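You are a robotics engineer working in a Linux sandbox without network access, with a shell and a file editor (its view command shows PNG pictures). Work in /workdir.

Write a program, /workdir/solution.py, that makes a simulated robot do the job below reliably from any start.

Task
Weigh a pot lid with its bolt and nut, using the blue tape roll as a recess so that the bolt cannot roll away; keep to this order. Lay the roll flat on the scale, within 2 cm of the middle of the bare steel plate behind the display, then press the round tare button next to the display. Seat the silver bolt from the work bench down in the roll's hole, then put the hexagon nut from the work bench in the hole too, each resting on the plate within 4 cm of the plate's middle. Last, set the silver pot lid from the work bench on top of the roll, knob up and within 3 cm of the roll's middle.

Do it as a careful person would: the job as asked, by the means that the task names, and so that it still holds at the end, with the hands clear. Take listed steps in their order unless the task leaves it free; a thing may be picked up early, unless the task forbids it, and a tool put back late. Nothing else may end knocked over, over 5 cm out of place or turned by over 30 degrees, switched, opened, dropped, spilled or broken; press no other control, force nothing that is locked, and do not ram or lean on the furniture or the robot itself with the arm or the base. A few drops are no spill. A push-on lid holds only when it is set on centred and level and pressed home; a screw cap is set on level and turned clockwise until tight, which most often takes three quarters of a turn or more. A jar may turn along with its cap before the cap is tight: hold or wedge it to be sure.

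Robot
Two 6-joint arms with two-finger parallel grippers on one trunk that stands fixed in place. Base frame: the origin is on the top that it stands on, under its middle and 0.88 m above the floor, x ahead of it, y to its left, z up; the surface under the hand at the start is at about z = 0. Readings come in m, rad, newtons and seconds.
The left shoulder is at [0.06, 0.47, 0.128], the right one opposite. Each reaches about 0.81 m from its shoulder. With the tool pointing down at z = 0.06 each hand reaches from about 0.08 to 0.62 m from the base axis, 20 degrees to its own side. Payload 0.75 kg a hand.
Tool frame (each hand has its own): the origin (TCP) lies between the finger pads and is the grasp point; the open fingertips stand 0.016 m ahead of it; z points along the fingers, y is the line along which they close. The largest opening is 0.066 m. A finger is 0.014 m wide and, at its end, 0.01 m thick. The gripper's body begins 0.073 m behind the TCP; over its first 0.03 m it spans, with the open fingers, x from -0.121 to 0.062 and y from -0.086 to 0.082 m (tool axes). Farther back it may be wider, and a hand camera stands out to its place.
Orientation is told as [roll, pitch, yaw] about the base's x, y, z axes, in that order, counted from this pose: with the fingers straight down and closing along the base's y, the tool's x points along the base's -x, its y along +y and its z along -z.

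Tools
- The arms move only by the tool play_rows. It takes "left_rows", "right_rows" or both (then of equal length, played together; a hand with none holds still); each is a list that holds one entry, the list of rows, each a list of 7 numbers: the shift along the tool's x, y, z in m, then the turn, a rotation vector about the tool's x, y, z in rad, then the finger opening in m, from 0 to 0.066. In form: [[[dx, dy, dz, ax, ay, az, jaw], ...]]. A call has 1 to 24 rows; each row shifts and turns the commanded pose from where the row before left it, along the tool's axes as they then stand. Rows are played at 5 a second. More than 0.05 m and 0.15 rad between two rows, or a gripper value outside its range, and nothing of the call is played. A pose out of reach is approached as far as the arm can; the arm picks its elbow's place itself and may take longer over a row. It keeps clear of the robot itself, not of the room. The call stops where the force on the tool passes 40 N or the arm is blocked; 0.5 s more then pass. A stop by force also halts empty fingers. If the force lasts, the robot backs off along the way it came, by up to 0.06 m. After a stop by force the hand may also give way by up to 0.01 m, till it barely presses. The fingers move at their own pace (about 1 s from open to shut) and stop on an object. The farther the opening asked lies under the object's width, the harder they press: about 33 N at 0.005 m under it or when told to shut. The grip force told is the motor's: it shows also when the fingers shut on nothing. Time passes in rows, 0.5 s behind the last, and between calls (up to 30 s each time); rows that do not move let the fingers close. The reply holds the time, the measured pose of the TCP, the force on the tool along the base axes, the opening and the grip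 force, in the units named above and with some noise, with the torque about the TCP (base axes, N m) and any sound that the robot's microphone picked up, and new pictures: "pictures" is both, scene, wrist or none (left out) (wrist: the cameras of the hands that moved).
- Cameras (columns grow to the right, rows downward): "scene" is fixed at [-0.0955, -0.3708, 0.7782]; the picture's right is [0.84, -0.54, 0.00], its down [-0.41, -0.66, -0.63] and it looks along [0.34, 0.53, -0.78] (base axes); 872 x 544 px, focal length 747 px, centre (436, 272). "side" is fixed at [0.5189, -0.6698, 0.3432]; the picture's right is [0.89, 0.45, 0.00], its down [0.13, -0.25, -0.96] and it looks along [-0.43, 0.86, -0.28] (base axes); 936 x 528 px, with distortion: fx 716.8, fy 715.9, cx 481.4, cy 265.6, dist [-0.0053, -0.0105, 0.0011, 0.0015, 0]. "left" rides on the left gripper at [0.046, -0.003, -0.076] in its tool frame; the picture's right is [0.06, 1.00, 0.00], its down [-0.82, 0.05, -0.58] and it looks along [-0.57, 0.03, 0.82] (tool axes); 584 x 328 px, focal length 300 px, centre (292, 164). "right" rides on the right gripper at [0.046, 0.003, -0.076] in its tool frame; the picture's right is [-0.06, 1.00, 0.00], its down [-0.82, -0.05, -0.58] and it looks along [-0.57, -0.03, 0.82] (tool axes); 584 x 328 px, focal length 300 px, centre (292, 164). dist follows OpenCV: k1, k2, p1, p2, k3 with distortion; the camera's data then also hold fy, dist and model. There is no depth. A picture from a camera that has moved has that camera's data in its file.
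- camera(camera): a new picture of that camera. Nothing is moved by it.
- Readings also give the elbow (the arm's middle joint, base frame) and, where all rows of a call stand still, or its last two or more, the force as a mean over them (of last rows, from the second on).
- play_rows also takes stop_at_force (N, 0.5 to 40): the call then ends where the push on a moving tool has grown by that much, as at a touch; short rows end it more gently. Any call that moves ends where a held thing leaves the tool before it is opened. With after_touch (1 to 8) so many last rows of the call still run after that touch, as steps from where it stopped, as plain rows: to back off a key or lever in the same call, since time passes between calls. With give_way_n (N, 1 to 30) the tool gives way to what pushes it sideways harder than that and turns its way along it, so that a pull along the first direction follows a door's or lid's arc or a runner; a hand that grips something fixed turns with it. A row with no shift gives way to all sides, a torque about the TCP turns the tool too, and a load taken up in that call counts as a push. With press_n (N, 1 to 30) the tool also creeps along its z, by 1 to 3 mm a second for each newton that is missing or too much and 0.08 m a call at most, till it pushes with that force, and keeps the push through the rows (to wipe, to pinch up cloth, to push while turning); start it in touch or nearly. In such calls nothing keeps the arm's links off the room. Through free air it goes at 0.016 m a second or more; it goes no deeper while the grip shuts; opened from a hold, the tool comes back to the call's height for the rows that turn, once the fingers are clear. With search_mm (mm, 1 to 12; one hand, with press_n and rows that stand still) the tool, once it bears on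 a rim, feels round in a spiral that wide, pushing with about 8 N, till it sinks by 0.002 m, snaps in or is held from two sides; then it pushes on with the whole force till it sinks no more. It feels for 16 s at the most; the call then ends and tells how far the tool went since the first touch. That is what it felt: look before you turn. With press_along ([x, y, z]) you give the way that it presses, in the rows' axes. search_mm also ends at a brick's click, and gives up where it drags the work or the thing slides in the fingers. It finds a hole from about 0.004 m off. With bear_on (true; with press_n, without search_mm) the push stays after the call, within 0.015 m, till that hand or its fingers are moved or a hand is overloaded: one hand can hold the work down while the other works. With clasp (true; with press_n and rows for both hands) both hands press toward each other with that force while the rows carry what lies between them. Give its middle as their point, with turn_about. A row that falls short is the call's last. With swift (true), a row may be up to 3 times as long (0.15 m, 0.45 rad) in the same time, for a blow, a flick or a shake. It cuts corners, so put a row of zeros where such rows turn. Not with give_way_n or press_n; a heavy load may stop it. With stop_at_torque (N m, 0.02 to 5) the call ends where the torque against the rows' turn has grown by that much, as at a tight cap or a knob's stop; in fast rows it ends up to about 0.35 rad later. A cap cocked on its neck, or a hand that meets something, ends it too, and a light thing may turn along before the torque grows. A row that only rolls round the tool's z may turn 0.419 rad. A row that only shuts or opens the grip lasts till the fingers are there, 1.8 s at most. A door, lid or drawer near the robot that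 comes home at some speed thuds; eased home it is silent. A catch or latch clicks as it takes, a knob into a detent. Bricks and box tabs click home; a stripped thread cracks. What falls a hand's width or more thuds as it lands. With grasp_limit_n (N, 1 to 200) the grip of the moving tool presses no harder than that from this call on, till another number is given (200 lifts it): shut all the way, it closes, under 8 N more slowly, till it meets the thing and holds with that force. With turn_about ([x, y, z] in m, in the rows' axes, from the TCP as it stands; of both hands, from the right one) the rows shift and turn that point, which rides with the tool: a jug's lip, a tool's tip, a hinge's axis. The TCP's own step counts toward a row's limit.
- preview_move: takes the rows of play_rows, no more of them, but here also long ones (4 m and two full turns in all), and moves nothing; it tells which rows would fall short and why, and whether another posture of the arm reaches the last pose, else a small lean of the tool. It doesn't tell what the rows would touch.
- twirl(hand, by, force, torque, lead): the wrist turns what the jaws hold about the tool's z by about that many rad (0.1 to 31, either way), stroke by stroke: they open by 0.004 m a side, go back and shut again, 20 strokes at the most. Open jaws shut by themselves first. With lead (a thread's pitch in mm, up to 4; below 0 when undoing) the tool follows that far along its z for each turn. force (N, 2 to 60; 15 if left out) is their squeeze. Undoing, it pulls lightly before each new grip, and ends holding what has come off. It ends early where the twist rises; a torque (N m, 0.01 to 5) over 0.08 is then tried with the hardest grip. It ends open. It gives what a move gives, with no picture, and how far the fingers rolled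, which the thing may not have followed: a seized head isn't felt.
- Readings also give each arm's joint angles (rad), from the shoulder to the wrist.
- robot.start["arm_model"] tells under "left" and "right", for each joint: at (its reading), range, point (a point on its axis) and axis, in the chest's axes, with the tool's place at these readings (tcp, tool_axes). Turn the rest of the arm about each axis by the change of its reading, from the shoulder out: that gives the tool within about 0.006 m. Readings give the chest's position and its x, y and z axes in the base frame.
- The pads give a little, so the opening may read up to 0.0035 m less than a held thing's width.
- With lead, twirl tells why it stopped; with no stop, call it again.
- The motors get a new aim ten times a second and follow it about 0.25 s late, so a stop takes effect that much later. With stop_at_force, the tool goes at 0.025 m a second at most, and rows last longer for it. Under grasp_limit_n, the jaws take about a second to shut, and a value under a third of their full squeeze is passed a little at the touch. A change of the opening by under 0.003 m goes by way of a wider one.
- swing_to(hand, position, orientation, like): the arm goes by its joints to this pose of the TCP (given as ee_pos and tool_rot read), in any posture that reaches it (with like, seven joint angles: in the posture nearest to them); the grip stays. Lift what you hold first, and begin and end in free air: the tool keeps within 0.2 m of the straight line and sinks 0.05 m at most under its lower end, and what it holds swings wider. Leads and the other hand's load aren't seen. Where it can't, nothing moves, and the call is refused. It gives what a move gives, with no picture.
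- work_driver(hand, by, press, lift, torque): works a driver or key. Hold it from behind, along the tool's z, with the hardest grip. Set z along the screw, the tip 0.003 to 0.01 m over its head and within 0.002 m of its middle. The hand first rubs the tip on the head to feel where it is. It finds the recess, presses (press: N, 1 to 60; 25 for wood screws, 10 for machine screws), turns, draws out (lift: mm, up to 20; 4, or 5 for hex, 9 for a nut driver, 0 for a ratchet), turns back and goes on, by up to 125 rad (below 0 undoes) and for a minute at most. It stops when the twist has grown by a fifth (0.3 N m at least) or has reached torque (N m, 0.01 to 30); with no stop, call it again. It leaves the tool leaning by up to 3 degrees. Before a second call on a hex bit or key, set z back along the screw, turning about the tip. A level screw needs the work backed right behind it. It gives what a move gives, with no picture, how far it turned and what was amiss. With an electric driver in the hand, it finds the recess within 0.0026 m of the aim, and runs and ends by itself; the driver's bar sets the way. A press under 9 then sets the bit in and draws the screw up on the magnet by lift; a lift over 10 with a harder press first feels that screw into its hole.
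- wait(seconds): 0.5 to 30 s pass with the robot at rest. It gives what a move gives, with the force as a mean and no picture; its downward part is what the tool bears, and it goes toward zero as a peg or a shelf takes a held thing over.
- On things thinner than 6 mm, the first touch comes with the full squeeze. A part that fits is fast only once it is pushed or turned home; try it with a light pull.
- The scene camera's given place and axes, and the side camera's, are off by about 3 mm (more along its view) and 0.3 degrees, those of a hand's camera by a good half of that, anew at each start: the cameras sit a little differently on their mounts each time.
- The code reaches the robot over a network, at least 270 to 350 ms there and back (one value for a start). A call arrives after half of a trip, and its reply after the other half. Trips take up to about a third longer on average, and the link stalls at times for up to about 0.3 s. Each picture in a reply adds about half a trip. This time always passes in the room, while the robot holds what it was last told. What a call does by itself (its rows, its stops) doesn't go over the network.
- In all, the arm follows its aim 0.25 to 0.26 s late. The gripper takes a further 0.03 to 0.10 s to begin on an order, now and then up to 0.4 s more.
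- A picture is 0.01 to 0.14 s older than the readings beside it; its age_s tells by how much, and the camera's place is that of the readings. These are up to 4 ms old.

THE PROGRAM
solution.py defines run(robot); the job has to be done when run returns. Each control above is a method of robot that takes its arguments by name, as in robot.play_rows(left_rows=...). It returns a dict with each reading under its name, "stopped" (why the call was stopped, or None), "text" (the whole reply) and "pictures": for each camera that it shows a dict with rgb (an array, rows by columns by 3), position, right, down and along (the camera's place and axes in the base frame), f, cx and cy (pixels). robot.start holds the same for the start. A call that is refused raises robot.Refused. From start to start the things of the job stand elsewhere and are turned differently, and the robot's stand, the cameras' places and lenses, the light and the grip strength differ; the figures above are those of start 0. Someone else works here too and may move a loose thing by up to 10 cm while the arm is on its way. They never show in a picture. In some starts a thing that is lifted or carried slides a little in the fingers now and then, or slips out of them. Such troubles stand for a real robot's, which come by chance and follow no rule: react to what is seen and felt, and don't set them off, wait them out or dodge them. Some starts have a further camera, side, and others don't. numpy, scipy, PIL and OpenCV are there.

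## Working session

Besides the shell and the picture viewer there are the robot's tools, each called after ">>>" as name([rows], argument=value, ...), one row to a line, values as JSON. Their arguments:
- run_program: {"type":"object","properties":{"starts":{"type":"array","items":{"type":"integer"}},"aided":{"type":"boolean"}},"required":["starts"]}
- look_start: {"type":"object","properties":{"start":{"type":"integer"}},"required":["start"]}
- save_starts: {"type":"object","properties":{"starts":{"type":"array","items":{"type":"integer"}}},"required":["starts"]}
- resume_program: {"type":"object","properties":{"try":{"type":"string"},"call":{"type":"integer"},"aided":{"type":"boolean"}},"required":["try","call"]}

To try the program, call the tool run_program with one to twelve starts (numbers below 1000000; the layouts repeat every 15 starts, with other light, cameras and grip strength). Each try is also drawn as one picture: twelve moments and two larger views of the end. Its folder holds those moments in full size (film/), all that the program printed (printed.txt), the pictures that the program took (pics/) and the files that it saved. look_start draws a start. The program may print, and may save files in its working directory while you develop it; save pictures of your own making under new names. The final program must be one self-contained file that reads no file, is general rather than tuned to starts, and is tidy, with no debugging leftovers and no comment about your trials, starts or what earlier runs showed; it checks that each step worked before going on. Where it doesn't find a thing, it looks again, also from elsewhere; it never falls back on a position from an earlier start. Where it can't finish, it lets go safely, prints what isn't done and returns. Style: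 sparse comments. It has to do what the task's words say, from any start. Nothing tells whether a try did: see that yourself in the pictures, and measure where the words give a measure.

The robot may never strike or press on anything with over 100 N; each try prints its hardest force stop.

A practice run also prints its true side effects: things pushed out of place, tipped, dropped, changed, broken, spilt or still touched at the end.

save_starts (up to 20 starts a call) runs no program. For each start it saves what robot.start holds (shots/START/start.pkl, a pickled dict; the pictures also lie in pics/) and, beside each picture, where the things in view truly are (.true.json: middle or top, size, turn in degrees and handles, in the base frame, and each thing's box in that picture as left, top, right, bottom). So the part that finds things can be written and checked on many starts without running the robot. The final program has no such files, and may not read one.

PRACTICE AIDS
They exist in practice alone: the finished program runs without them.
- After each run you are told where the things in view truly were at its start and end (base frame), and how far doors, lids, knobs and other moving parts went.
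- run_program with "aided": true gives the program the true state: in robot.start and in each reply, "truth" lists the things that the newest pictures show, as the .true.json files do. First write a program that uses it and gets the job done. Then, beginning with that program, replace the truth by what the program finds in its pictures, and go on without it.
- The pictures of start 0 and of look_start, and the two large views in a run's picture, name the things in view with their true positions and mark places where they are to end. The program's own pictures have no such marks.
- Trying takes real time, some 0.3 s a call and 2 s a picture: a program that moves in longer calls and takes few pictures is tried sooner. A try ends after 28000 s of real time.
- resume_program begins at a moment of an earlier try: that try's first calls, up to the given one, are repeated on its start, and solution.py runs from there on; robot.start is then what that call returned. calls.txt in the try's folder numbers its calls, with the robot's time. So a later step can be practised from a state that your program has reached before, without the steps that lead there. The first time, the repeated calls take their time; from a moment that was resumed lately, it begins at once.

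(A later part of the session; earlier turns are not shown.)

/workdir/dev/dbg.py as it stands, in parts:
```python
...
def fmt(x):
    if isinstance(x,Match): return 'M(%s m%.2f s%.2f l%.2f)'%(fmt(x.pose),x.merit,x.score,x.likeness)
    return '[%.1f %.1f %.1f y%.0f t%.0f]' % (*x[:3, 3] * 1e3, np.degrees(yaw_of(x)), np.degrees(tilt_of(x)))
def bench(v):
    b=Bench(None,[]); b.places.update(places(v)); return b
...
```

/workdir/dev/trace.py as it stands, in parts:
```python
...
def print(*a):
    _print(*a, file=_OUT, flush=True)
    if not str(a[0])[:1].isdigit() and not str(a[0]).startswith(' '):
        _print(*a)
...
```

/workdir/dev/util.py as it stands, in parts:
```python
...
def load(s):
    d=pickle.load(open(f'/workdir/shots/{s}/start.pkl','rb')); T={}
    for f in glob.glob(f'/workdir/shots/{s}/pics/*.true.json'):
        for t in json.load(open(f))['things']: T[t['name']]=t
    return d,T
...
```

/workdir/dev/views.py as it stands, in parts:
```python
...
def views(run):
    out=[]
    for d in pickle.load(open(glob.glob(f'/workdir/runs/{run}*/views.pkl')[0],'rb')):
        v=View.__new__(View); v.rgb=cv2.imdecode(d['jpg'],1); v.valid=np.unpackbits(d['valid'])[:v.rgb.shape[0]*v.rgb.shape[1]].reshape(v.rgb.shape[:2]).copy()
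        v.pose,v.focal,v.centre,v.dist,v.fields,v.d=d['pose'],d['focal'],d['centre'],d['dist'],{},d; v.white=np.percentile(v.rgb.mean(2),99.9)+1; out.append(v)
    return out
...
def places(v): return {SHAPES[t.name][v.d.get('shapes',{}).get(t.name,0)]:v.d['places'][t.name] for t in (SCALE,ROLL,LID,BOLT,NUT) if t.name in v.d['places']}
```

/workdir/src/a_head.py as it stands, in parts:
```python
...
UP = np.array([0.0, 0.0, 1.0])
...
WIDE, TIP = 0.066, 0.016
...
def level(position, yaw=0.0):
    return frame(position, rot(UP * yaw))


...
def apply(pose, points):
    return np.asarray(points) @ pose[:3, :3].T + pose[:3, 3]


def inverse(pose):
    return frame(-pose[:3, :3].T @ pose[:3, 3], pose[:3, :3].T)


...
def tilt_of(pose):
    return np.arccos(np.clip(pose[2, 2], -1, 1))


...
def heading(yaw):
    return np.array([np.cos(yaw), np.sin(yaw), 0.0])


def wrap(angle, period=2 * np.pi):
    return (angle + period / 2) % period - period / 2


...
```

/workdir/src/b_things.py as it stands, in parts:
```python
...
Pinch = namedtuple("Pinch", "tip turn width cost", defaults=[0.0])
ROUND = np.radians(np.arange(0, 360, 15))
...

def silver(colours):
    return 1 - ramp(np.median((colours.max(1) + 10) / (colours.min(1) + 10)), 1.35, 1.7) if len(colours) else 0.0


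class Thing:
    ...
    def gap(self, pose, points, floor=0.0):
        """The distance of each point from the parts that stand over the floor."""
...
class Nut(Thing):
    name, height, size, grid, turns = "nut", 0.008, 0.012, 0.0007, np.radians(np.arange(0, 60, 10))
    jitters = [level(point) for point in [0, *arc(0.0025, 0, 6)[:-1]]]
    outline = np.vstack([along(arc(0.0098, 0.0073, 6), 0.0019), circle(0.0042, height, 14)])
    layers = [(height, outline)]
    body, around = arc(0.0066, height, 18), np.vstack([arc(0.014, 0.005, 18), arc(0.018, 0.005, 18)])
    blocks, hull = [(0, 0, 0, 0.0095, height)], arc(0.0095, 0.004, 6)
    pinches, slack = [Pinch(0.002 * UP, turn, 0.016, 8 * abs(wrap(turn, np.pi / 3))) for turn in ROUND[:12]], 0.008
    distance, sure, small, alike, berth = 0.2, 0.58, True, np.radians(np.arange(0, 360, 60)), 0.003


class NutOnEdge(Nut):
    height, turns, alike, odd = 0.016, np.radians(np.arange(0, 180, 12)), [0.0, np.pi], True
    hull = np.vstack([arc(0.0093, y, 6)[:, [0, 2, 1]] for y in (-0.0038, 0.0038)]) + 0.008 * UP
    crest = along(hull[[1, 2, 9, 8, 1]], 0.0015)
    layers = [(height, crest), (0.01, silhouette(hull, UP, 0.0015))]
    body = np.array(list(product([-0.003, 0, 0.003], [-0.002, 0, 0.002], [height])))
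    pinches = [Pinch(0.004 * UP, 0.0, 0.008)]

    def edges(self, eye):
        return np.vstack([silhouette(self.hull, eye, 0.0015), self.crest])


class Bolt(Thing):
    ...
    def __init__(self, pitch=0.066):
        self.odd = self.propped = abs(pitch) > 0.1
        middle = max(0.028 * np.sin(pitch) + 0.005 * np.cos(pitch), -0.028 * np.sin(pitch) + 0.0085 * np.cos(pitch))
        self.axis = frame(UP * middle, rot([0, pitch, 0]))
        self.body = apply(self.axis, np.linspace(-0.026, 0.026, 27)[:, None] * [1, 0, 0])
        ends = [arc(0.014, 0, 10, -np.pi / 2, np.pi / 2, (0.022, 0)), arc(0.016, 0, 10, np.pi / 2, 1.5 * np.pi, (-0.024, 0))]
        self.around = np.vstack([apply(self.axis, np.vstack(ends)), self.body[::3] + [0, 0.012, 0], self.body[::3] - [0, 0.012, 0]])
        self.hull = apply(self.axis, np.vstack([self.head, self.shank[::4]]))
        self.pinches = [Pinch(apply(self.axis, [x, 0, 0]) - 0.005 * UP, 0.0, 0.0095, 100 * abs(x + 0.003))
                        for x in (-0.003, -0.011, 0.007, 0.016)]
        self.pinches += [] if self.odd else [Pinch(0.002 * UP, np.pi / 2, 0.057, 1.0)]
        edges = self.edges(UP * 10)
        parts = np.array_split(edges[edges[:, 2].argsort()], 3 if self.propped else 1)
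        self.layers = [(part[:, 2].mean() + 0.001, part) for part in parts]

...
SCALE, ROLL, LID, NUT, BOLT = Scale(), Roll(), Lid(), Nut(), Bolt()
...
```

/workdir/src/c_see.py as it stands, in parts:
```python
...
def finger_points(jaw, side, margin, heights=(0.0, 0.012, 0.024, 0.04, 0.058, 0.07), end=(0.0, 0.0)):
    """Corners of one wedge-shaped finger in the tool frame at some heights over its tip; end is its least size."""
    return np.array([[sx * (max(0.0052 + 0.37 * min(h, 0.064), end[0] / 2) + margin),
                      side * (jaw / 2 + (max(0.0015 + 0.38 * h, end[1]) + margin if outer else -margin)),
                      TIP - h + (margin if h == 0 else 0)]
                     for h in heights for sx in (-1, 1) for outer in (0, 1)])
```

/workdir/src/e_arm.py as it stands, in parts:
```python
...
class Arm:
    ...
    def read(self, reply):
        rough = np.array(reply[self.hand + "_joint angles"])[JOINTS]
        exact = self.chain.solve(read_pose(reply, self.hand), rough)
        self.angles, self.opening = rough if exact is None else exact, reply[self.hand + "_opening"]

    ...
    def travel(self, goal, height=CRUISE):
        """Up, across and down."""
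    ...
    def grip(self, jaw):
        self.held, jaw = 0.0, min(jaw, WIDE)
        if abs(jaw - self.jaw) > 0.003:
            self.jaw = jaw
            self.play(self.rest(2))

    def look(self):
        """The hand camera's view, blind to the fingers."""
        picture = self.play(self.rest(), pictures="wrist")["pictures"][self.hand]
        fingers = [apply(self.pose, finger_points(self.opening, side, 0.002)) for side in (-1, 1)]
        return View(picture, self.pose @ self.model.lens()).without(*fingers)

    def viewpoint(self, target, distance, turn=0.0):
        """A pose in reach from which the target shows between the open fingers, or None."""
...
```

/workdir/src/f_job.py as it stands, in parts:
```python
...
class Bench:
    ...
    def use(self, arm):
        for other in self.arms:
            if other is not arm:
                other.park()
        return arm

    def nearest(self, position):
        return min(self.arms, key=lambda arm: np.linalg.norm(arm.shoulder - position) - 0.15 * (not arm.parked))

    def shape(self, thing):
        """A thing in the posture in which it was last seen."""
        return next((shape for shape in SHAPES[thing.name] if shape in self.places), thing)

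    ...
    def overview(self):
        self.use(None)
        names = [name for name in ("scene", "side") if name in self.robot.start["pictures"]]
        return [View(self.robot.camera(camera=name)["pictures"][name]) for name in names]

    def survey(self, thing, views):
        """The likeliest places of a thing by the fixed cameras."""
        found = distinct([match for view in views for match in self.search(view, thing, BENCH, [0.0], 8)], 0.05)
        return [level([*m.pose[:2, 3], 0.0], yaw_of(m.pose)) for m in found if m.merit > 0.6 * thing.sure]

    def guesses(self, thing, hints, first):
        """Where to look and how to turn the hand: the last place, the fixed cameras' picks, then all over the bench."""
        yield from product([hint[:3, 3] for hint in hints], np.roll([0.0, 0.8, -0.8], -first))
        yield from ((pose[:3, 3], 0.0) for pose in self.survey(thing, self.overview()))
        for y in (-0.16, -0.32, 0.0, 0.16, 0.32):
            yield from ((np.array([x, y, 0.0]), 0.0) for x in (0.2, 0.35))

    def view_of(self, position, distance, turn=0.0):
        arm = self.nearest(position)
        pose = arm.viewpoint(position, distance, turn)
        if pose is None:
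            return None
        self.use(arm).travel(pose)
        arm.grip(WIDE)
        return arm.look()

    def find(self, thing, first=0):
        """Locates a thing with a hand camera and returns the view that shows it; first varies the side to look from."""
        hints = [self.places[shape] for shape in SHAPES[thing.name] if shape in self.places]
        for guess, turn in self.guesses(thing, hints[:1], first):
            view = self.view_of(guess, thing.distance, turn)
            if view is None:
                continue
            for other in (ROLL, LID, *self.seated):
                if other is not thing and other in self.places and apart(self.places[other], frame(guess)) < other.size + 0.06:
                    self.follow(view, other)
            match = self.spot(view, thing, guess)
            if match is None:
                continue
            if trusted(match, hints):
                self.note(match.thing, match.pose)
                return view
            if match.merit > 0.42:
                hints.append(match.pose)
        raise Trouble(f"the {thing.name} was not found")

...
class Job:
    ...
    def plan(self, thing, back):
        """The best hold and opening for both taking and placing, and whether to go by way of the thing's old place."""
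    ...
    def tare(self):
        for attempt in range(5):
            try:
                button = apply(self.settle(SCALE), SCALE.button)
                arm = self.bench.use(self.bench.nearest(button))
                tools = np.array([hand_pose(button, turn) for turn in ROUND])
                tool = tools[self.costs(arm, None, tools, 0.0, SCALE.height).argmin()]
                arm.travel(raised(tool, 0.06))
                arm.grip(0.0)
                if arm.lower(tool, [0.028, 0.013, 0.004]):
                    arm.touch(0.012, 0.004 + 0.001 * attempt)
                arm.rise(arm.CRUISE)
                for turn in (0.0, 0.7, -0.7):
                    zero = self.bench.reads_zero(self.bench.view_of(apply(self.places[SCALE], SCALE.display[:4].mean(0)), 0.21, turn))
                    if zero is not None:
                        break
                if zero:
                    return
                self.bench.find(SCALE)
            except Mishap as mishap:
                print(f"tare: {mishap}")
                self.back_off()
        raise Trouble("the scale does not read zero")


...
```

```bash
cd /workdir && cat src/e_arm.py dev/trace.py; cat dev/dbg.py; cat dev/t22.py
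```

```text
def rows_between(a, b, jaw):
    shift, turn = (b - a)[:3, 3], rotvec(a[:3, :3].T @ b[:3, :3])
    count = int(max(np.linalg.norm(shift) / 0.045, np.linalg.norm(turn) / 0.14)) + 1
    return [[*(a[:3, :3] @ rot(turn * k / count)).T @ shift / count, *turn / count, jaw] for k in range(count)]


class Arm:
    """Moves one arm along straight lines, with a lead that makes up for sag and joint friction."""

    # Command minus reading of a joint that turns back, then forth; the shoulder's is per metre of reach.
    LEAD = np.array([[-0.0025, -0.085, -0.013, -0.005, -0.0045, -0.0035], [0.0025, -0.003, 0.004, 0.005, 0.0045, 0.0035]])
    LEEWAY = np.array([0.008, 0.04, 0.02, 0.012, 0.012, 0.012])
    REACH, WRIST, CRUISE = 0.584, 0.2, 0.115

    def __init__(self, robot, hand):
        self.robot, self.hand = robot, hand
        self.chain = Chain(robot.start, hand)
        self.shoulder = self.chain.points[1]
        lens = inverse(read_pose(robot.start, hand)) @ camera_pose(robot.start["pictures"][hand])
        self.model = Calibration(self.chain, lens)
        self.lead, self.way = self.LEAD.copy(), np.zeros(6, int)
        self.jaw, self.held, self.parked, self.adrift = WIDE, 0.0, False, False
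        self.command = read_pose(robot.start, hand)
        self.read(robot.start)

    def read(self, reply):
        rough = np.array(reply[self.hand + "_joint angles"])[JOINTS]
        exact = self.chain.solve(read_pose(reply, self.hand), rough)
        self.angles, self.opening = rough if exact is None else exact, reply[self.hand + "_opening"]

    @property
    def pose(self):
        return self.model.tool(self.angles)

    def bearing(self, position):
        return np.arctan2(position[..., 1] - self.shoulder[1], position[..., 0] - self.shoulder[0])

    def strain(self, poses):
        """How far the wrist is from the shoulder, and how far it is rolled, at each pose."""
        wrist = poses[..., :3, 3] - self.WRIST * poses[..., :3, 2]
        roll = wrap(self.bearing(wrist) - np.arctan2(-poses[..., 1, 0], -poses[..., 0, 0]))
        return np.linalg.norm(wrist - self.shoulder, axis=-1), roll

    def solve(self, pose):
        """The joint angles for a pose, with the elbow bent and the wrist unflipped, or None."""
        sense = self.chain.axes[0, 2]
        seed = np.array([sense * self.bearing(pose[:3, 3]), 0.2, 1.4, 0.0, 1.5, sense * self.strain(pose)[1]])
        angles = self.model.angles(pose, seed)
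        if angles is None or angles[2] < 0.4 or abs(angles[3]) > 1.2 or angles[4] < 0.15:
            return None
        return angles if (np.abs(self.chain.limits - angles[:, None]) > 0.06).all() else None

    def gain(self, angles):
        return np.array([1, np.linalg.norm(self.chain.forward(angles)[:2, 3] - self.shoulder[:2]), 1, 1, 1, 1])

    def heed(self, reply):
        self.read(reply)
        self.parked = False
        self.adrift |= "out of reach" in reply["text"]
        if reply["stopped"]:
            self.command, self.adrift = read_pose(reply, self.hand), True
        if self.opening < self.held / 2:
            self.held = 0.0
            raise Mishap("it slipped out of the fingers")
        if reply["stopped"]:
            raise Mishap(reply["stopped"])
        return reply

    def play(self, rows, **options):
        parts = [np.array(rows[first:first + 24], float).tolist() for first in range(0, len(rows), 24)]
        return [self.heed(self.robot.play_rows(**{self.hand + "_rows": [part]}, **options)) for part in parts][-1]

    def swing(self, angles):
        """Goes by the joints; this also makes the commanded pose known again when it has gone adrift."""
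        goal = self.chain.forward(angles)
        turn = Rotation.from_matrix(goal[:3, :3] @ DOWN).as_euler("xyz")
        self.heed(self.robot.swing_to(hand=self.hand, position=goal[:3, 3].tolist(), orientation=turn.tolist(),
                                      like=np.insert(angles, 2, 0).tolist()))
        self.command, self.adrift = goal, False

    def rest(self, count=1):
        return [[0.0] * 6 + [self.jaw]] * count

    def move(self, goal, step=0.025, tolerance=0.02):
        """Goes straight to a pose; tells whether it got there."""
        start, end = self.pose, self.solve(goal)
        if end is None:
            raise Mishap("out of reach")
        count = int(max(np.linalg.norm((goal - start)[:3, 3]) / step, np.abs(end - self.angles).max() / 0.11)) + 1
        rows, command, way, mark = [], self.command, self.way, self.angles
        for share in np.arange(1, count + 1) / count:
            angles = self.angles + share * (end - self.angles)
            angles = self.model.angles(frame((start + share * (goal - start))[:3, 3], self.model.tool(angles)[:3, :3]), angles)
            if angles is None:
                raise Mishap("the way is out of reach")
            turned = np.abs(angles - mark) > 0.0012
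            way, mark = np.where(turned, angles > mark, way), np.where(turned, angles, mark)
            aim = angles + self.lead[way, range(6)] * self.gain(angles)
            rows += rows_between(command, self.chain.forward(aim), self.jaw)
            command = self.chain.forward(aim)
        self.command, self.way = command, way
        self.play(rows + self.rest())
        if self.pose[2, 3] - goal[2, 3] > tolerance or apart(self.pose, goal) > 0.025:
            return False
        self.lead[way, range(6)] = (aim - self.angles) / self.gain(self.angles)
        self.adrift |= (np.abs(self.lead - self.LEAD) > 1.5 * self.LEEWAY).any()
        self.lead = np.clip(self.lead, self.LEAD - self.LEEWAY, self.LEAD + self.LEEWAY)
        return True

    def rise(self, height):
        """Straight up to a height, or as far as the arm reaches."""
        for z in np.arange(height, self.pose[2, 3] + 0.004, -0.008):
            goal = raised(self.pose, z - self.pose[2, 3])
            if self.solve(goal) is not None:
                self.move(goal, 0.015)
                break
        if self.adrift:
            self.swing(self.angles)

    def travel(self, goal, height=CRUISE):
        """Up, across and down."""
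        over = goal
        if apart(self.pose, goal) > 0.02 or np.linalg.norm(twist_between(self.pose, goal)[3:]) > 0.3:
            self.rise(height)
            over = raised(goal, max(height - goal[2, 3], 0))
            while self.solve(over) is None and over[2, 3] > goal[2, 3] + 0.008:
                over = raised(over, -0.008)
        if not all(self.move(pose) for pose in ([over, goal] if over[2, 3] > goal[2, 3] + 0.002 else [goal])):
            raise Mishap("something is in the way")
        if self.adrift:
            self.swing(self.angles)

    def lower(self, goal, heights):
        """Sinks by stages, each making up for the error of the last; tells whether the way was free."""
        heights = [height for height in heights if goal[2, 3] + height < self.pose[2, 3] - 0.005] or heights[-1:]
        return all(self.move(raised(goal, height), 0.007, 0.005 if stage else 0.008) for stage, height in enumerate(heights))

    def touch(self, depth, give):
        """Creeps down by depth at most, till the tool trails its command by give; tells whether it did."""
        start = self.pose[2, 3]
        for drop in np.arange(1, 30) * 0.002:
            before, self.command = self.command, raised(self.command, -0.002)
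            self.play(rows_between(before, self.command, self.jaw))
            sunk = start - self.pose[2, 3]
            if drop - sunk > give or sunk > depth:
                break
        return drop - sunk > give

    def grip(self, jaw):
        self.held, jaw = 0.0, min(jaw, WIDE)
        if abs(jaw - self.jaw) > 0.003:
            self.jaw = jaw
            self.play(self.rest(2))

    def look(self):
        """The hand camera's view, blind to the fingers."""
        picture = self.play(self.rest(), pictures="wrist")["pictures"][self.hand]
        fingers = [apply(self.pose, finger_points(self.opening, side, 0.002)) for side in (-1, 1)]
        return View(picture, self.pose @ self.model.lens()).without(*fingers)

    def viewpoint(self, target, distance, turn=0.0):
        """A pose in reach from which the target shows between the open fingers, or None."""
        sight = self.model.nominal[:3, 3] + distance * np.array([-0.41, 0, 0.91])
        for lean in np.arange(0, 0.65, 0.1):
            axes = hand_pose(target, self.bearing(target) + turn, lean)[:3, :3]
            pose = frame(target - axes @ sight, axes)
            pose = raised(pose, max(self.CRUISE - pose[2, 3], 0))
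            if self.strain(pose)[0] < self.REACH and self.solve(pose) is not None:
                return pose

    def park(self):
        if not self.parked:
            self.rise(0.17)
            self.swing(self.solve(frame(self.shoulder * [1, 0.9, 0] + [0.16, 0, 0.28], DOWN)))
            self.way, self.parked = np.array([0, 0, 1, 0, 0, 0]), True


# ================= dev tracing (not in the final file)
import pickle, traceback, time as _time
_print, _OUT = print, open('trace.txt', 'w')
def print(*a):
    _print(*a, file=_OUT, flush=True)
    if not str(a[0])[:1].isdigit() and not str(a[0]).startswith(' '):
        _print(*a)
_NAMES = {'scale': 'kitchen scale', 'roll': 'masking tape', 'lid': 'metal lid', 'nut': 'nut', 'bolt': 'bolt'}
_LOG, _STATE = [], dict(truth={}, calls=0, time=0.0, stack=[], reply=None)


class _Robot:
    def __init__(s, robot):
        s.robot, s.start, s.Refused = robot, robot.start, robot.Refused
        s.note(robot.start)
        if 'arm_model' not in s.start or len(s.start.get('pictures') or {}) < 3:
            s.start = dict(s.start, pictures={})
            for n in ('scene', 'side', 'left', 'right'):
                try: s.start['pictures'][n] = robot.camera(camera=n)['pictures'][n]
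                except robot.Refused: pass

        if np.random.default_rng().random() < globals().get('_NOSIDE', 0):
            s.start = dict(s.start, pictures={k: v for k, v in s.start['pictures'].items() if k != 'side'})
        print('CAMERAS', *s.start['pictures'])

    def note(s, r):
        for t in r.get('truth') or []:
            o = _STATE['truth'].get(t['name'])
            load = getattr(_STATE.get('job'), 'load', None)
            if load and load.arm.held and t['name'] == _NAMES[load.thing.name] and load.arm.hand + '_ee_pos' in r:
                arm = load.arm; tool = arm.model.tool(arm.chain.solve(read_pose(r, arm.hand), np.array(r[arm.hand + '_joint angles'])[JOINTS]))
                rel = np.r_[apply(inverse(tool), t['centre'] + _STATE.get('off', 0)) * 1e3, t['tilt']]
                if _STATE.get('rel', (None,))[0] is load and (np.abs(rel - _STATE['rel'][1]) > [2.6, 2.6, 2.6, 5]).any():
                    print('   SLIDE', _STATE['calls'], t['name'], np.round(_STATE['rel'][1], 1), np.round(rel, 1), 'o%.1f' % (r[arm.hand + '_opening'] * 1e3))
                _STATE['rel'] = load, rel
            elif o and 'centre' in t and t['name'] in _NAMES.values() and np.linalg.norm(np.subtract(o['centre'], t['centre'])) > 0.006:
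                print('   MOVED', _STATE['calls'], t['name'], o['centre'], '->', t['centre'], 'tilt', t.get('tilt'))
            _STATE['truth'][t['name']] = t
        _STATE['time'] = r.get('time', _STATE['time'])
        if 'left_ee_pos' in r:
            _STATE['reply'] = r
        if r.get('stopped'):
            print('   STOP', _STATE['calls'], r['stopped'])
        elif r.get('text') and not r['text'].startswith('time') and 'left_ee_pos' in r:
            print('   TEXT', _STATE['calls'], r['text'].split('time:')[0][:250])
        for line in (r.get('text') or '').split('\n'):
            if 'sound' in line or 'heard' in line or 'out of reach' in line or 'short' in line:
                print('   SOUND', _STATE['calls'], line)

    def __getattr__(s, name):
        def call(**k):
            _STATE['calls'] += 1
            r = getattr(s.robot, name)(**k)
            s.note(r)
            return r
        return call


def _true(thing):
    t = _STATE['truth'].get(_NAMES[thing.name])
    return None if t is None else level(np.array([t['centre'][0], t['centre'][1], t['centre'][2] - thing.height / 2]) + _STATE.get('off', 0), np.radians(t['yaw'] + (90 if thing is SCALE else 0)))


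def _fmt(x):
    if isinstance(x, Match):
        return 'M%d(%s m%.2f l%.2f)' % (SHAPES[x.thing.name].index(x.thing), _fmt(x.pose), x.merit, x.likeness)
    if isinstance(x, np.ndarray) and x.shape == (4, 4):
        if x[2, 2] < 0:
            return '[%.1f %.1f %.1f y%.0f lean%.0f]' % (*x[:3, 3] * 1e3, np.degrees(wrap(yaw_of(x) + np.pi)), 180 - np.degrees(tilt_of(x)))
        return '[%.1f %.1f %.1f y%.0f t%.0f]' % (*x[:3, 3] * 1e3, np.degrees(yaw_of(x)), np.degrees(tilt_of(x)))
    if isinstance(x, np.ndarray):
        return np.array2string(x, precision=3, suppress_small=True) if x.size < 8 else 'arr'
    if isinstance(x, (Thing,)):
        return x.name + (str(SHAPES[x.name].index(x)) if x.odd else '')
    if isinstance(x, Arm):
        return x.hand
    if isinstance(x, View):
        return 'V%s' % getattr(x, 'index', '')
    if isinstance(x, (list, tuple)):
        return '(' + ' '.join(_fmt(y) for y in x[:3]) + ')'
    if isinstance(x, (float, np.floating)):
        return '%.4g' % x
    return str(x)


def _wrap(cls, name, show=True):
    if not hasattr(cls, name):
        return
    f = getattr(cls, name)

    def g(self, *a, **k):
        _STATE['stack'].append(name + ':' + ','.join(x.name for x in a + tuple(h.thing for h in a if isinstance(h, Hold)) if isinstance(x, Thing)))
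        try:
            out = f(self, *a, **k)
        except Exception as e:
            if show: print('%d %s %s !! %s' % (_STATE['calls'], name, ' '.join(map(_fmt, a)), e))
            raise
        finally:
            _STATE['stack'].pop()
        extra = ''
        if cls is Arm:
            extra = ' at %s o%.1f' % (_fmt(self.pose), self.opening * 1e3)
            if name in ('move', 'lower'):
                extra = ' err %s' % np.round(twist_between(a[0], self.pose)[:3] * 1e3, 1)
        if name == 'follow':
            extra = ' ' + _fmt(_STATE['fit'])
        if name == 'spot': a = a[:2]
        if name == 'search': a = a[:2]; out_show = out[:1] + [m for m in out if apart(m.pose, out[0].pose) > 0.015][:1]
        if name in ('bolt_grip', 'set_down', 'pick') and self.load and _true(self.load.thing) is not None:
            t = _STATE['truth'][_NAMES[self.load.thing.name]]
            extra = ' grip %s o%.1f' % (_fmt(self.load.grip), self.load.arm.opening * 1e3)
        for x in a + tuple(h.thing for h in a if isinstance(h, Hold)):
            if isinstance(x, Thing) and _true(x) is not None:
                extra += ' true ' + _fmt(_true(x)) + ' t%s' % _STATE['truth'][_NAMES[x.name]]['tilt']
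        if show:
            print('%d %s%s %s -> %s%s' % (_STATE['calls'], '  ' * (cls is Arm), name, ' '.join(map(_fmt, a)), _fmt(out_show if name == 'search' else out), extra))
        if isinstance(out, View) or (isinstance(out, list) and out and isinstance(out[0], View)):
            for v in out if isinstance(out, list) else [out]:
                if hasattr(v, 'index'): continue
                v.index = len(_LOG)
                _LOG.append(dict(jpg=cv2.imencode('.png', v.rgb)[1], valid=np.packbits(v.valid), pose=v.pose, focal=v.focal, centre=v.centre, dist=v.dist,
                                 tag='/'.join(_STATE['stack']), call=_STATE['calls'], truth=dict(_STATE['truth']),
                                 tool=self.pose if cls is Arm else None, angles=getattr(self, 'angles', None), off=_STATE.get('off'), opening=getattr(self, 'opening', None), hand=getattr(self, 'hand', None),
                                 shapes={t.name: SHAPES[t.name].index(t) for t in _STATE['job'].places}, places={t.name: p for t, p in _STATE['job'].places.items()}))
        return out
    setattr(cls, name, g)


for _n in 'move touch lower swing'.split():
    _wrap(Arm, _n, _n != 'move' or _MOVES)
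_wrap(Arm, 'look', False)
for _n in 'overview calibrate find learn'.split():
    _wrap(Bench, _n, False)
for _n in 'survey spot follow reads_zero'.split():
    _wrap(Bench, _n)
_wrap(Job, 'put', False)
for _n in 'plan pick tare in_place set_down place slide restore'.split():
    _wrap(Job, _n)
_fit = Bench.polish
def _fit2(self, *a):
    _STATE['fit'] = _fit(self, *a)
    return _STATE['fit']
Bench.polish = _fit2
_cal = Bench.calibrate
def _cal2(self, arm, scale):
    ok = _cal(self, arm, scale)
    _STATE['off'] = 0
    if _true(SCALE) is not None: _STATE['off'] = (scale - _true(SCALE))[:3, 3] * [1, 1, 0]
    print('   cal', ok, np.round(arm.model.values * 1e3).astype(int).tolist(), 'off', np.round(np.multiply(_STATE.get('off', 0), 1e3), 1))
    return ok
Bench.calibrate = _cal2
_carry, _DONE = Job.carry, {}
def _carry2(self, back):
    arm, thing, grip, _ = self.load
    plan = globals().get('_DROPS', {}).get(thing.name, [])
    n = _DONE.get(thing.name, 0)
    if back or n >= len(plan):
        return _carry(self, back)
    _DONE[thing.name] = n + 1
    rng = np.random.default_rng()
    height = max(CARRY, self.places[thing][2, 3] + 0.025) + grip[2, 3]
    goal = self.placing(self.load, back)[1]
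    way = (self.homes[thing.name] - goal)[:3, 3] * [1, 1, 0]
    d = rng.uniform(*plan[n])
    arm.rise(height)
    arm.travel(raised(frame(way / np.linalg.norm(way) * d) @ goal @ grip, CARRY - goal[2, 3]), height)
    print('DROP %s at %.0f mm' % (thing.name, d * 1e3))
    arm.grip(arm.opening + 0.012)
    arm.play(arm.rest(5))
    raise Mishap('dropped on purpose')
Job.carry = _carry2
_init = Job.__init__
def _init2(self, robot):
    _STATE['job'] = self
    _init(self, robot)
Job.__init__ = _init2
_run = run


def run(robot):
    t0 = _time.time()
    try:
        _run(_Robot(robot))
    except BaseException:
        print(traceback.format_exc())
    print('END calls %d time %.0f real %.0f' % (_STATE['calls'], _STATE['time'], _time.time() - t0))
    pickle.dump(_LOG, open('views.pkl', 'wb'))
from views import *
def fmt(x):
    if isinstance(x,Match): return 'M(%s m%.2f s%.2f l%.2f)'%(fmt(x.pose),x.merit,x.score,x.likeness)
    return '[%.1f %.1f %.1f y%.0f t%.0f]' % (*x[:3, 3] * 1e3, np.degrees(yaw_of(x)), np.degrees(tilt_of(x)))
def bench(v):
    b=Bench(None,[]); b.places.update(places(v)); return b
def truth(v,t): return true_pose(list(v.d['truth'].values()),t)
import glob, os
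RUNS=sorted(os.path.basename(p) for p in glob.glob('/workdir/runs/00[56]_start*')+glob.glob('/workdir/runs/011_start*'))
def with_angles(run):
    """wrist views with .angles; arms"""
    V=views(run); n=int(run.split('start')[1]); d,T=load(n)
    class R: start=d
    arms={h:Arm(R,h) for h in ('left','right')}
    for h,arm in arms.items():
        js=[f for f in sorted(glob.glob(f'/workdir/runs/{run}/pics/*_{h}.json')) if not os.path.basename(f).startswith('000')]
        vs=[v for v in V if v.d['hand']==h]; seen=[]; k=-1
        for v in vs:
            if v.d['call'] not in seen: seen.append(v.d['call']); k+=1
            if k>=len(js): v.angles=None; continue
            pose=camera_pose({a:np.array(b) for a,b in json.load(open(js[k])).items()})@inverse(arm.model.nominal)
            v.angles=arm.solve(pose)
    return V,arms,T
from dbg import *
import sys
# crops of given views: RUN:k:name ...
ims=[]
for a in sys.argv[1:]:
    run,k,name=a.split(':'); V=views(run); v=V[int(k)]; tr=v.d['truth'][NAMES[name]]; p=frame(tr['centre']+v.d['off'])
    half=int(.06*300/np.linalg.norm((p-v.pose)[:3,3]))
    im=v.rgb.copy(); im[v.valid==0]=im[v.valid==0]//2+np.uint8([0,40,0]); im=cv2.resize(im,None,fx=3,fy=3,interpolation=cv2.INTER_CUBIC)
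    ims.append(label(crop(v,im,p,half*3,3,300),'%s V%d %s t%d'%(run.split('start')[1],v.d and V.index(v),name,tr['tilt'])))
sheet(ims,4)
```

```bash
cd /workdir && grep -n "plan\|pick\|MOVED\|bolt:" runs/018_start52/trace.txt | cut -c1-260 | sed -n 1,60p; cat dev/views.py | head -60
```

```text
15:26 plan roll False -> ((right roll [-45.4 12.2 21.0 y75 lean0]) 0.0375 False) true [347.5 -207.7 0.5 y-90 t0] t0
16:   MOVED 28 masking tape [0.34, -0.21, 0.013] -> [0.309, -0.273, 0.013] tilt 0
17:   MOVED 29 masking tape [0.309, -0.273, 0.013] -> [0.3, -0.293, 0.013] tilt 0
19:29 pick (right roll [-45.4 12.2 21.0 y75 lean0]) 0.0375 !! it is no longer there
24:32 plan roll False -> ((right roll [-40.7 23.5 21.0 y60 lean0]) 0.0375 False) true [307.5 -290.7 0.5 y-89 t0] t0
27:41 pick (right roll [-40.7 23.5 21.0 y60 lean0]) 0.0375 -> None grip [-40.7 23.6 20.6 y60 lean0] o17.7 true [306.5 -288.7 0.5 y-88 t0] t0
45:74 plan bolt False -> ((right bolt [-0.8 -0.0 18.6 y-180 lean8]) 0.0295 False) true [238.5 -161.7 0.5 y-71 t0] t0
48:83 pick (right bolt [-0.8 -0.0 18.6 y-180 lean8]) 0.0295 -> None grip [-0.9 -0.0 19.5 y-180 lean8] o8.4 true [238.5 -161.7 0.5 y-71 t0] t0
52:bolt: it slipped out of the fingers
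62:94 plan bolt False -> ((right bolt [-0.8 -0.0 18.6 y-180 lean8]) 0.0195 True) true [298.5 -147.7 -2.5 y-170 t0] t119
65:103 pick (right bolt [-0.8 -0.0 18.6 y-180 lean8]) 0.0195 -> None grip [0.7 -0.0 17.9 y-180 lean8] o8.8 true [298.5 -146.7 -2.5 y-170 t0] t120
71:110 plan bolt False -> ((right bolt [0.0 6.5 18.7 y-90 lean24]) 0.066 True) true [285.5 -124.7 -0.5 y171 t0] t60
74:116 pick (right bolt [0.0 6.5 18.7 y-90 lean24]) 0.066 !! the fingers met something
75:bolt: the fingers met something
82:119 plan bolt False -> ((right bolt [0.0 6.5 18.7 y-90 lean24]) 0.066 True) true [285.5 -124.7 -0.5 y171 t0] t60
85:125 pick (right bolt [0.0 6.5 18.7 y-90 lean24]) 0.066 !! the fingers met something
86:bolt: the fingers met something
93:128 plan bolt False -> ((right bolt [0.0 6.5 18.7 y-90 lean24]) 0.066 True) true [285.5 -124.7 -0.5 y171 t0] t60
96:134 pick (right bolt [0.0 6.5 18.7 y-90 lean24]) 0.066 !! the fingers met something
97:bolt: the fingers met something
104:137 plan bolt False -> ((right bolt [0.0 6.5 18.7 y-90 lean24]) 0.066 True) true [285.5 -124.7 -0.5 y171 t0] t60
107:143 pick (right bolt [0.0 6.5 18.7 y-90 lean24]) 0.066 !! the fingers met something
108:bolt: the fingers met something
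115:146 plan bolt False -> ((right bolt [0.0 6.5 18.7 y-90 lean24]) 0.066 True) true [285.5 -124.7 -0.5 y171 t0] t60
118:152 pick (right bolt [0.0 6.5 18.7 y-90 lean24]) 0.066 !! the fingers met something
119:bolt: the fingers met something
126:155 plan bolt False -> ((right bolt [0.0 6.5 18.7 y-90 lean24]) 0.066 True) true [285.5 -124.7 -0.5 y171 t0] t60
129:161 pick (right bolt [0.0 6.5 18.7 y-90 lean24]) 0.066 !! the fingers met something
130:bolt: the fingers met something
137:164 plan bolt False -> ((right bolt [0.0 6.5 18.7 y-90 lean24]) 0.066 True) true [285.5 -124.7 -0.5 y171 t0] t60
140:170 pick (right bolt [0.0 6.5 18.7 y-90 lean24]) 0.066 !! the fingers met something
141:bolt: the fingers met something
148:173 plan bolt False -> ((right bolt [0.0 6.5 18.7 y-90 lean24]) 0.066 True) true [285.5 -124.7 -0.5 y171 t0] t60
151:179 pick (right bolt [0.0 6.5 18.7 y-90 lean24]) 0.066 !! the fingers met something
152:bolt: the fingers met something
159:182 plan bolt False -> ((right bolt [0.0 6.5 18.7 y-90 lean24]) 0.066 True) true [285.5 -124.7 -0.5 y171 t0] t60
162:188 pick (right bolt [0.0 6.5 18.7 y-90 lean24]) 0.066 !! the fingers met something
163:bolt: the fingers met something
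170:191 plan bolt False -> ((right bolt [0.0 6.5 18.7 y-90 lean24]) 0.066 True) true [285.5 -124.7 -0.5 y171 t0] t60
173:197 pick (right bolt [0.0 6.5 18.7 y-90 lean24]) 0.066 !! the fingers met something
174:bolt: the fingers met something
from core import *
import glob
def views(run):
    out=[]
    for d in pickle.load(open(glob.glob(f'/workdir/runs/{run}*/views.pkl')[0],'rb')):
        v=View.__new__(View); v.rgb=cv2.imdecode(d['jpg'],1); v.valid=np.unpackbits(d['valid'])[:v.rgb.shape[0]*v.rgb.shape[1]].reshape(v.rgb.shape[:2]).copy()
        v.pose,v.focal,v.centre,v.dist,v.fields,v.d=d['pose'],d['focal'],d['centre'],d['dist'],{},d; v.white=np.percentile(v.rgb.mean(2),99.9)+1; out.append(v)
    return out
def label(im,t):
    im=im.copy(); cv2.putText(im,t,(4,im.shape[0]-6),0,.5,(255,255,0),1); return im
if __name__=='__main__':
    import sys
    V=views(sys.argv[1]); ims=[]
    for k in map(int,sys.argv[2].split(',')):
        v=V[k]; im=v.rgb.copy(); c=cv2.findContours(v.valid,cv2.RETR_LIST,cv2.CHAIN_APPROX_NONE)[0]; cv2.drawContours(im,c,-1,(0,160,0),1)
        if im.shape[1]>600: im=cv2.resize(im,(584,int(im.shape[0]*584/im.shape[1])),interpolation=cv2.INTER_AREA)
        ims.append(label(im,'%d %s'%(k,v.d['tag'])))
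    sheet(ims,int(sys.argv[3]) if len(sys.argv)>3 else 3)
def places(v): return {SHAPES[t.name][v.d.get('shapes',{}).get(t.name,0)]:v.d['places'][t.name] for t in (SCALE,ROLL,LID,BOLT,NUT) if t.name in v.d['places']}
```

```bash
cd /workdir && cp -r src /tmp/src_bak3 && cat dev/core.py dev/util.py | head -70; ls shots | head -70 | tr '\n' ' '; grep -n "spot\|follow" runs/018_start52/trace.txt | sed -n 14,24p | cut -c1-250
```

```text
import glob as _g
for _f in sorted(_g.glob('/workdir/src/[a-z]_*.py')): exec(compile(open(_f).read(),_f,'exec'))
import pickle, json, time
from util import sheet, load
np.set_printoptions(linewidth=200,suppress=True)
NAMES={'scale':'kitchen scale','roll':'masking tape','lid':'metal lid','nut':'nut','bolt':'bolt'}
def true_pose(truth,thing):
    t=[t for t in truth if t['name']==NAMES[thing.name]]
    if not t: return None
    t=t[0]; return level([t['centre'][0],t['centre'][1],t['foot_top_z'][0]],np.radians(t['yaw']+(90 if thing is SCALE else 0)))
def hand_view(r,h,cal):
    pic=r['pictures'][h]; q=cal.chain.solve(read_pose(r,h),np.array(r[h+'_joint angles'])[JOINTS])
    return View(pic,cal.tool(q)@cal.lens()).without(*[apply(cal.tool(q),finger_points(r[h+'_opening'],s,.002)) for s in(-1,1)]),q
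def draw(v,thing,pose,im=None,col=(255,0,0),k=1):
    if im is None:
        im=v.rgb.copy(); im[v.valid==0]=im[v.valid==0]//2+np.uint8([0,40,0])
        im=cv2.resize(im,None,fx=k,fy=k,interpolation=cv2.INTER_CUBIC)
    e=thing.edges(apply(inverse(pose),v.pose[:3,3]))
    for u,w in v.project(apply(pose,e[:,:3]))*k: cv2.circle(im,(int(u),int(w)),1,col,-1)
    return im
def crop(v,im,pose,half,k=1,size=None):
    u,w=v.project(pose[:3,3][None])[0]*k
    o=cv2.getRectSubPix(im,(2*half,2*half),(float(u),float(w)))
    return o if size is None else cv2.resize(o,(size,size),interpolation=cv2.INTER_AREA)
import numpy as np, cv2, pickle, json, glob
from PIL import Image
def load(s):
    d=pickle.load(open(f'/workdir/shots/{s}/start.pkl','rb')); T={}
    for f in glob.glob(f'/workdir/shots/{s}/pics/*.true.json'):
        for t in json.load(open(f))['things']: T[t['name']]=t
    return d,T
def proj(c,P):
    P=np.asarray(P,float)-c['position']
    x,y,z=P@c['right'],P@c['down'],P@c['along']
    x,y=x/z,y/z
    if 'dist' in c:
        k1,k2,p1,p2,k3=c['dist']; r2=x*x+y*y; k=1+k1*r2+k2*r2**2+k3*r2**3
        x,y=x*k+2*p1*x*y+p2*(r2+2*x*x),y*k+p1*(r2+2*y*y)+2*p2*x*y
    return np.stack([c['f']*x+c['cx'],c.get('fy',c['f'])*y+c['cy']],-1)
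def ortho(c,x0,x1,y0,y1,z,res):
    xs=np.arange(x1,x0,-res); ys=np.arange(y1,y0,-res)
    Y,X=np.meshgrid(ys,xs); uv=proj(c,np.stack([X,Y,np.full_like(X,z)],-1)).astype(np.float32)
    return cv2.remap(c['rgb'],uv[...,0]-.5,uv[...,1]-.5,cv2.INTER_CUBIC)
def sheet(ims,cols,path='/tmp/a.png'):
    h=max(i.shape[0] for i in ims); w=max(i.shape[1] for i in ims); rows=-(-len(ims)//cols)
    W=np.zeros((rows*h,cols*w,3),np.uint8)
    for k,i in enumerate(ims):
        if i.ndim==2: i=np.dstack([i]*3)
        W[(k//cols)*h:(k//cols)*h+i.shape[0],(k%cols)*w:(k%cols)*w+i.shape[1]]=i
    Image.fromarray(W).save(path)
0 1 10 11 12 13 14 15 16 17 18 19 2 3 4 5 6 7 8 9 57:94 spot V19 bolt -> M0([298.2 -146.0 -0.5 y-174 t0] m0.81 l1.00) true [298.5 -147.7 -2.5 y-170 t0] t119
58:94 follow V19 scale -> [312.9 -29.3 -0.1 y-0 t0] M0([312.9 -29.3 -0.1 y-0 t0] m0.94 l1.00) true [312.5 -28.7 0.0 y0 t0] t0
59:94 follow V19 roll -> [330.8 -26.9 17.6 y15 t0] M0([330.8 -26.9 17.6 y15 t0] m0.97 l1.00) true [330.5 -26.7 18.5 y-73 t0] t0
63:97 follow V20 bolt -> [301.1 -146.1 -1.2 y-175 t0] M0([301.1 -146.1 -1.2 y-175 t0] m0.79 l1.00) true [298.5 -147.7 -2.5 y-170 t0] t119
66:110 spot V21 bolt -> M0([284.4 -122.0 -0.3 y167 t0] m0.74 l1.00) true [285.5 -124.7 -0.5 y171 t0] t60
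67:110 follow V21 scale -> [313.0 -28.9 1.1 y-0 t0] M0([313.0 -28.9 1.1 y-0 t0] m0.86 l1.00) true [312.5 -28.7 0.0 y0 t0] t0
68:110 follow V21 roll -> [331.1 -25.8 18.1 y15 t0] M0([331.1 -25.8 18.1 y15 t0] m0.91 l1.00) true [330.5 -26.7 18.5 y-73 t0] t0
72:113 follow V22 bolt -> [289.2 -121.5 -0.0 y166 t0] M0([289.2 -121.5 -0.0 y166 t0] m0.64 l1.00) true [285.5 -124.7 -0.5 y171 t0] t60
76:119 follow V23 roll -> [331.8 -27.3 18.2 y15 t0] M0([331.8 -27.3 18.2 y15 t0] m0.87 l1.00) true [330.5 -26.7 18.5 y-73 t0] t0
77:119 spot V23 bolt -> M0([287.5 -123.4 -1.2 y168 t0] m0.65 l0.69) true [285.5 -124.7 -0.5 y171 t0] t60
78:119 follow V23 scale -> [313.8 -30.0 0.6 y-1 t0] M0([313.8 -30.0 0.6 y-1 t0] m0.85 l1.00) true [312.5 -28.7 0.0 y0 t0] t0
```

```bash
cd /workdir && python3 - <<'E'
import re
p='src/b_things.py'; s=open(p).read()
s=s.replace('''def silver(colours):''','''def aside(pinches, *shifts):
    """The pinches, also set off to either side to keep the fingers clear of a wall."""
    return [pinch._replace(tip=pinch.tip + shift * heading(pinch.turn), cost=pinch.cost + 400 * abs(shift))
            for pinch in pinches for shift in (0.0, *shifts, *np.negative(shifts))]


def silver(colours):''')
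s=s.replace("pinches, slack = [Pinch(0.002 * UP, turn, 0.016, 8 * abs(wrap(turn, np.pi / 3))) for turn in ROUND[:12]], 0.008",
"pinches, slack = aside([Pinch(0.002 * UP, turn, 0.016, 8 * abs(wrap(turn, np.pi / 3))) for turn in ROUND[:12]], 0.0035), 0.008")
s=s.replace("pinches = [Pinch(0.004 * UP, 0.0, 0.008)]","pinches = aside([Pinch(0.004 * UP, 0.0, 0.008)], 0.0035)")
s=s.replace("[] if self.odd else [Pinch(0.002 * UP, np.pi / 2, 0.057, 1.0)]","[] if self.odd else aside([Pinch(0.002 * UP, np.pi / 2, 0.057, 1.0)], 0.003, 0.006)")
open(p,'w').write(s)
p='src/f_job.py'; s=open(p).read()
old=s[s.index("    def nearest(self"):s.index("    def shape(self")]
s=s.replace(old,'''    def by_nearness(self, position):
        return sorted(self.arms, key=lambda arm: np.linalg.norm(arm.shoulder - position) - 0.15 * (not arm.parked))

''')
old=s[s.index("    def guesses(self"):s.index("    def find(self")]
s=s.replace(old,'''    def guesses(self, thing, hints, first):
        """Where to look, how to turn the hand and which: the last place, the fixed cameras' picks, then all over the bench."""
        for position in [hint[:3, 3] for hint in hints]:
            yield from ((position, turn, arm) for arm in self.by_nearness(position) for turn in np.roll([0.0, 0.8, -0.8], -first))
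        yield from ((pose[:3, 3], 0.0, None) for pose in self.survey(thing, self.overview()))
        for y in (-0.16, -0.32, 0.0, 0.16, 0.32):
            yield from ((np.array([x, y, 0.0]), 0.0, None) for x in (0.2, 0.35))

    def view_of(self, position, distance, turn=0.0, arm=None):
        arm = arm or self.by_nearness(position)[0]
        pose = arm.viewpoint(position, distance, turn)
        if pose is None:
            return None
        self.use(arm).travel(pose)
        arm.grip(WIDE)
        return arm.look()

''')
s=s.replace('''        for guess, turn in self.guesses(thing, hints[:1], first):
            view = self.view_of(guess, thing.distance, turn)''','''        for guess, turn, arm in self.guesses(thing, hints[:1], first):
            view = self.view_of(guess, thing.distance, turn, arm)''')
s=s.replace("self.bench.use(self.bench.nearest(button))","self.bench.use(self.bench.by_nearness(button)[0])")
open(p,'w').write(s)
E
cat > dev/t29.py <<'E'
from dbg import *
V=views('018_start52'); d,T=load(7)
class R: start=d
for k in (21,23,25,27):
    job=Job(R); job.places.update(places(V[k+1])); job.homes['bolt']=level([.2385,-.1617,0],-1.24)
    for use_true in (0,1):
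        if use_true: job.places[BOLT]=level([.2855,-.1247,0],np.radians(171))
        t=time.time(); hold,jaw,back=job.plan(BOLT,False)
        true=level([.2855,-.1247,0],np.radians(171))
        tool=job.places[BOLT]@hold.grip
        pts=apply(tool,np.vstack([finger_points(jaw,s,0,np.r_[0:.031:.005],(.014,.01)) for s in(-1,1)]))
        print(k,fmt(job.places[BOLT]),hold.arm.hand,np.round(apply(hold.grip,[0,0,TIP])*1e3,1),'lean',round(180-np.degrees(tilt_of(tool))),jaw,back,'gap',round(SCALE.gap(job.places[SCALE],pts).min()*1e3,1),'tip in true',np.round(apply(inverse(true)@tool,[0,0,TIP])*1e3,1),round(time.time()-t,1))
t=time.time(); job.homes.clear(); job.places[BOLT]=level([.33,-.035,.018],0); job.bench.seated=[BOLT]; hold,jaw,back=job.plan(NUT,False); print(hold.arm.hand,np.round(apply(hold.grip,[0,0,TIP])*1e3,1),time.time()-t)
E
cd dev && python3 t29.py
```

```text
21 [284.4 -122.0 0.0 y167 t0] right [0.  6.  4.1] lean 24 0.066 True gap -1.8 tip in true [2.  3.5 4.1] 0.1
21 [285.5 -124.7 0.0 y171 t0] right [0.  6.  4.1] lean 24 0.066 True gap 4.2 tip in true [-0.   6.   4.1] 0.1
23 [287.5 -123.4 0.0 y168 t0] right [0.  6.  4.1] lean 24 0.066 True gap 0.4 tip in true [-1.4  4.4  4.1] 0.1
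23 [285.5 -124.7 0.0 y171 t0] right [0.  6.  4.1] lean 24 0.066 True gap 4.2 tip in true [-0.   6.   4.1] 0.1
25 [287.3 -122.6 0.0 y166 t0] right [0.  6.  4.1] lean 24 0.066 True gap -1.3 tip in true [-1.   3.6  4.1] 0.1
25 [285.5 -124.7 0.0 y171 t0] right [0.  6.  4.1] lean 24 0.066 True gap 4.2 tip in true [-0.   6.   4.1] 0.1
27 [285.0 -122.5 0.0 y167 t0] right [0.  6.  4.1] lean 24 0.066 True gap -1.2 tip in true [1.2 3.9 4.1] 0.1
27 [285.5 -124.7 0.0 y171 t0] right [0.  6.  4.1] lean 24 0.066 True gap 4.2 tip in true [-0.   6.   4.1] 0.1
left [0. 0. 2.] 138.64525365829468
```

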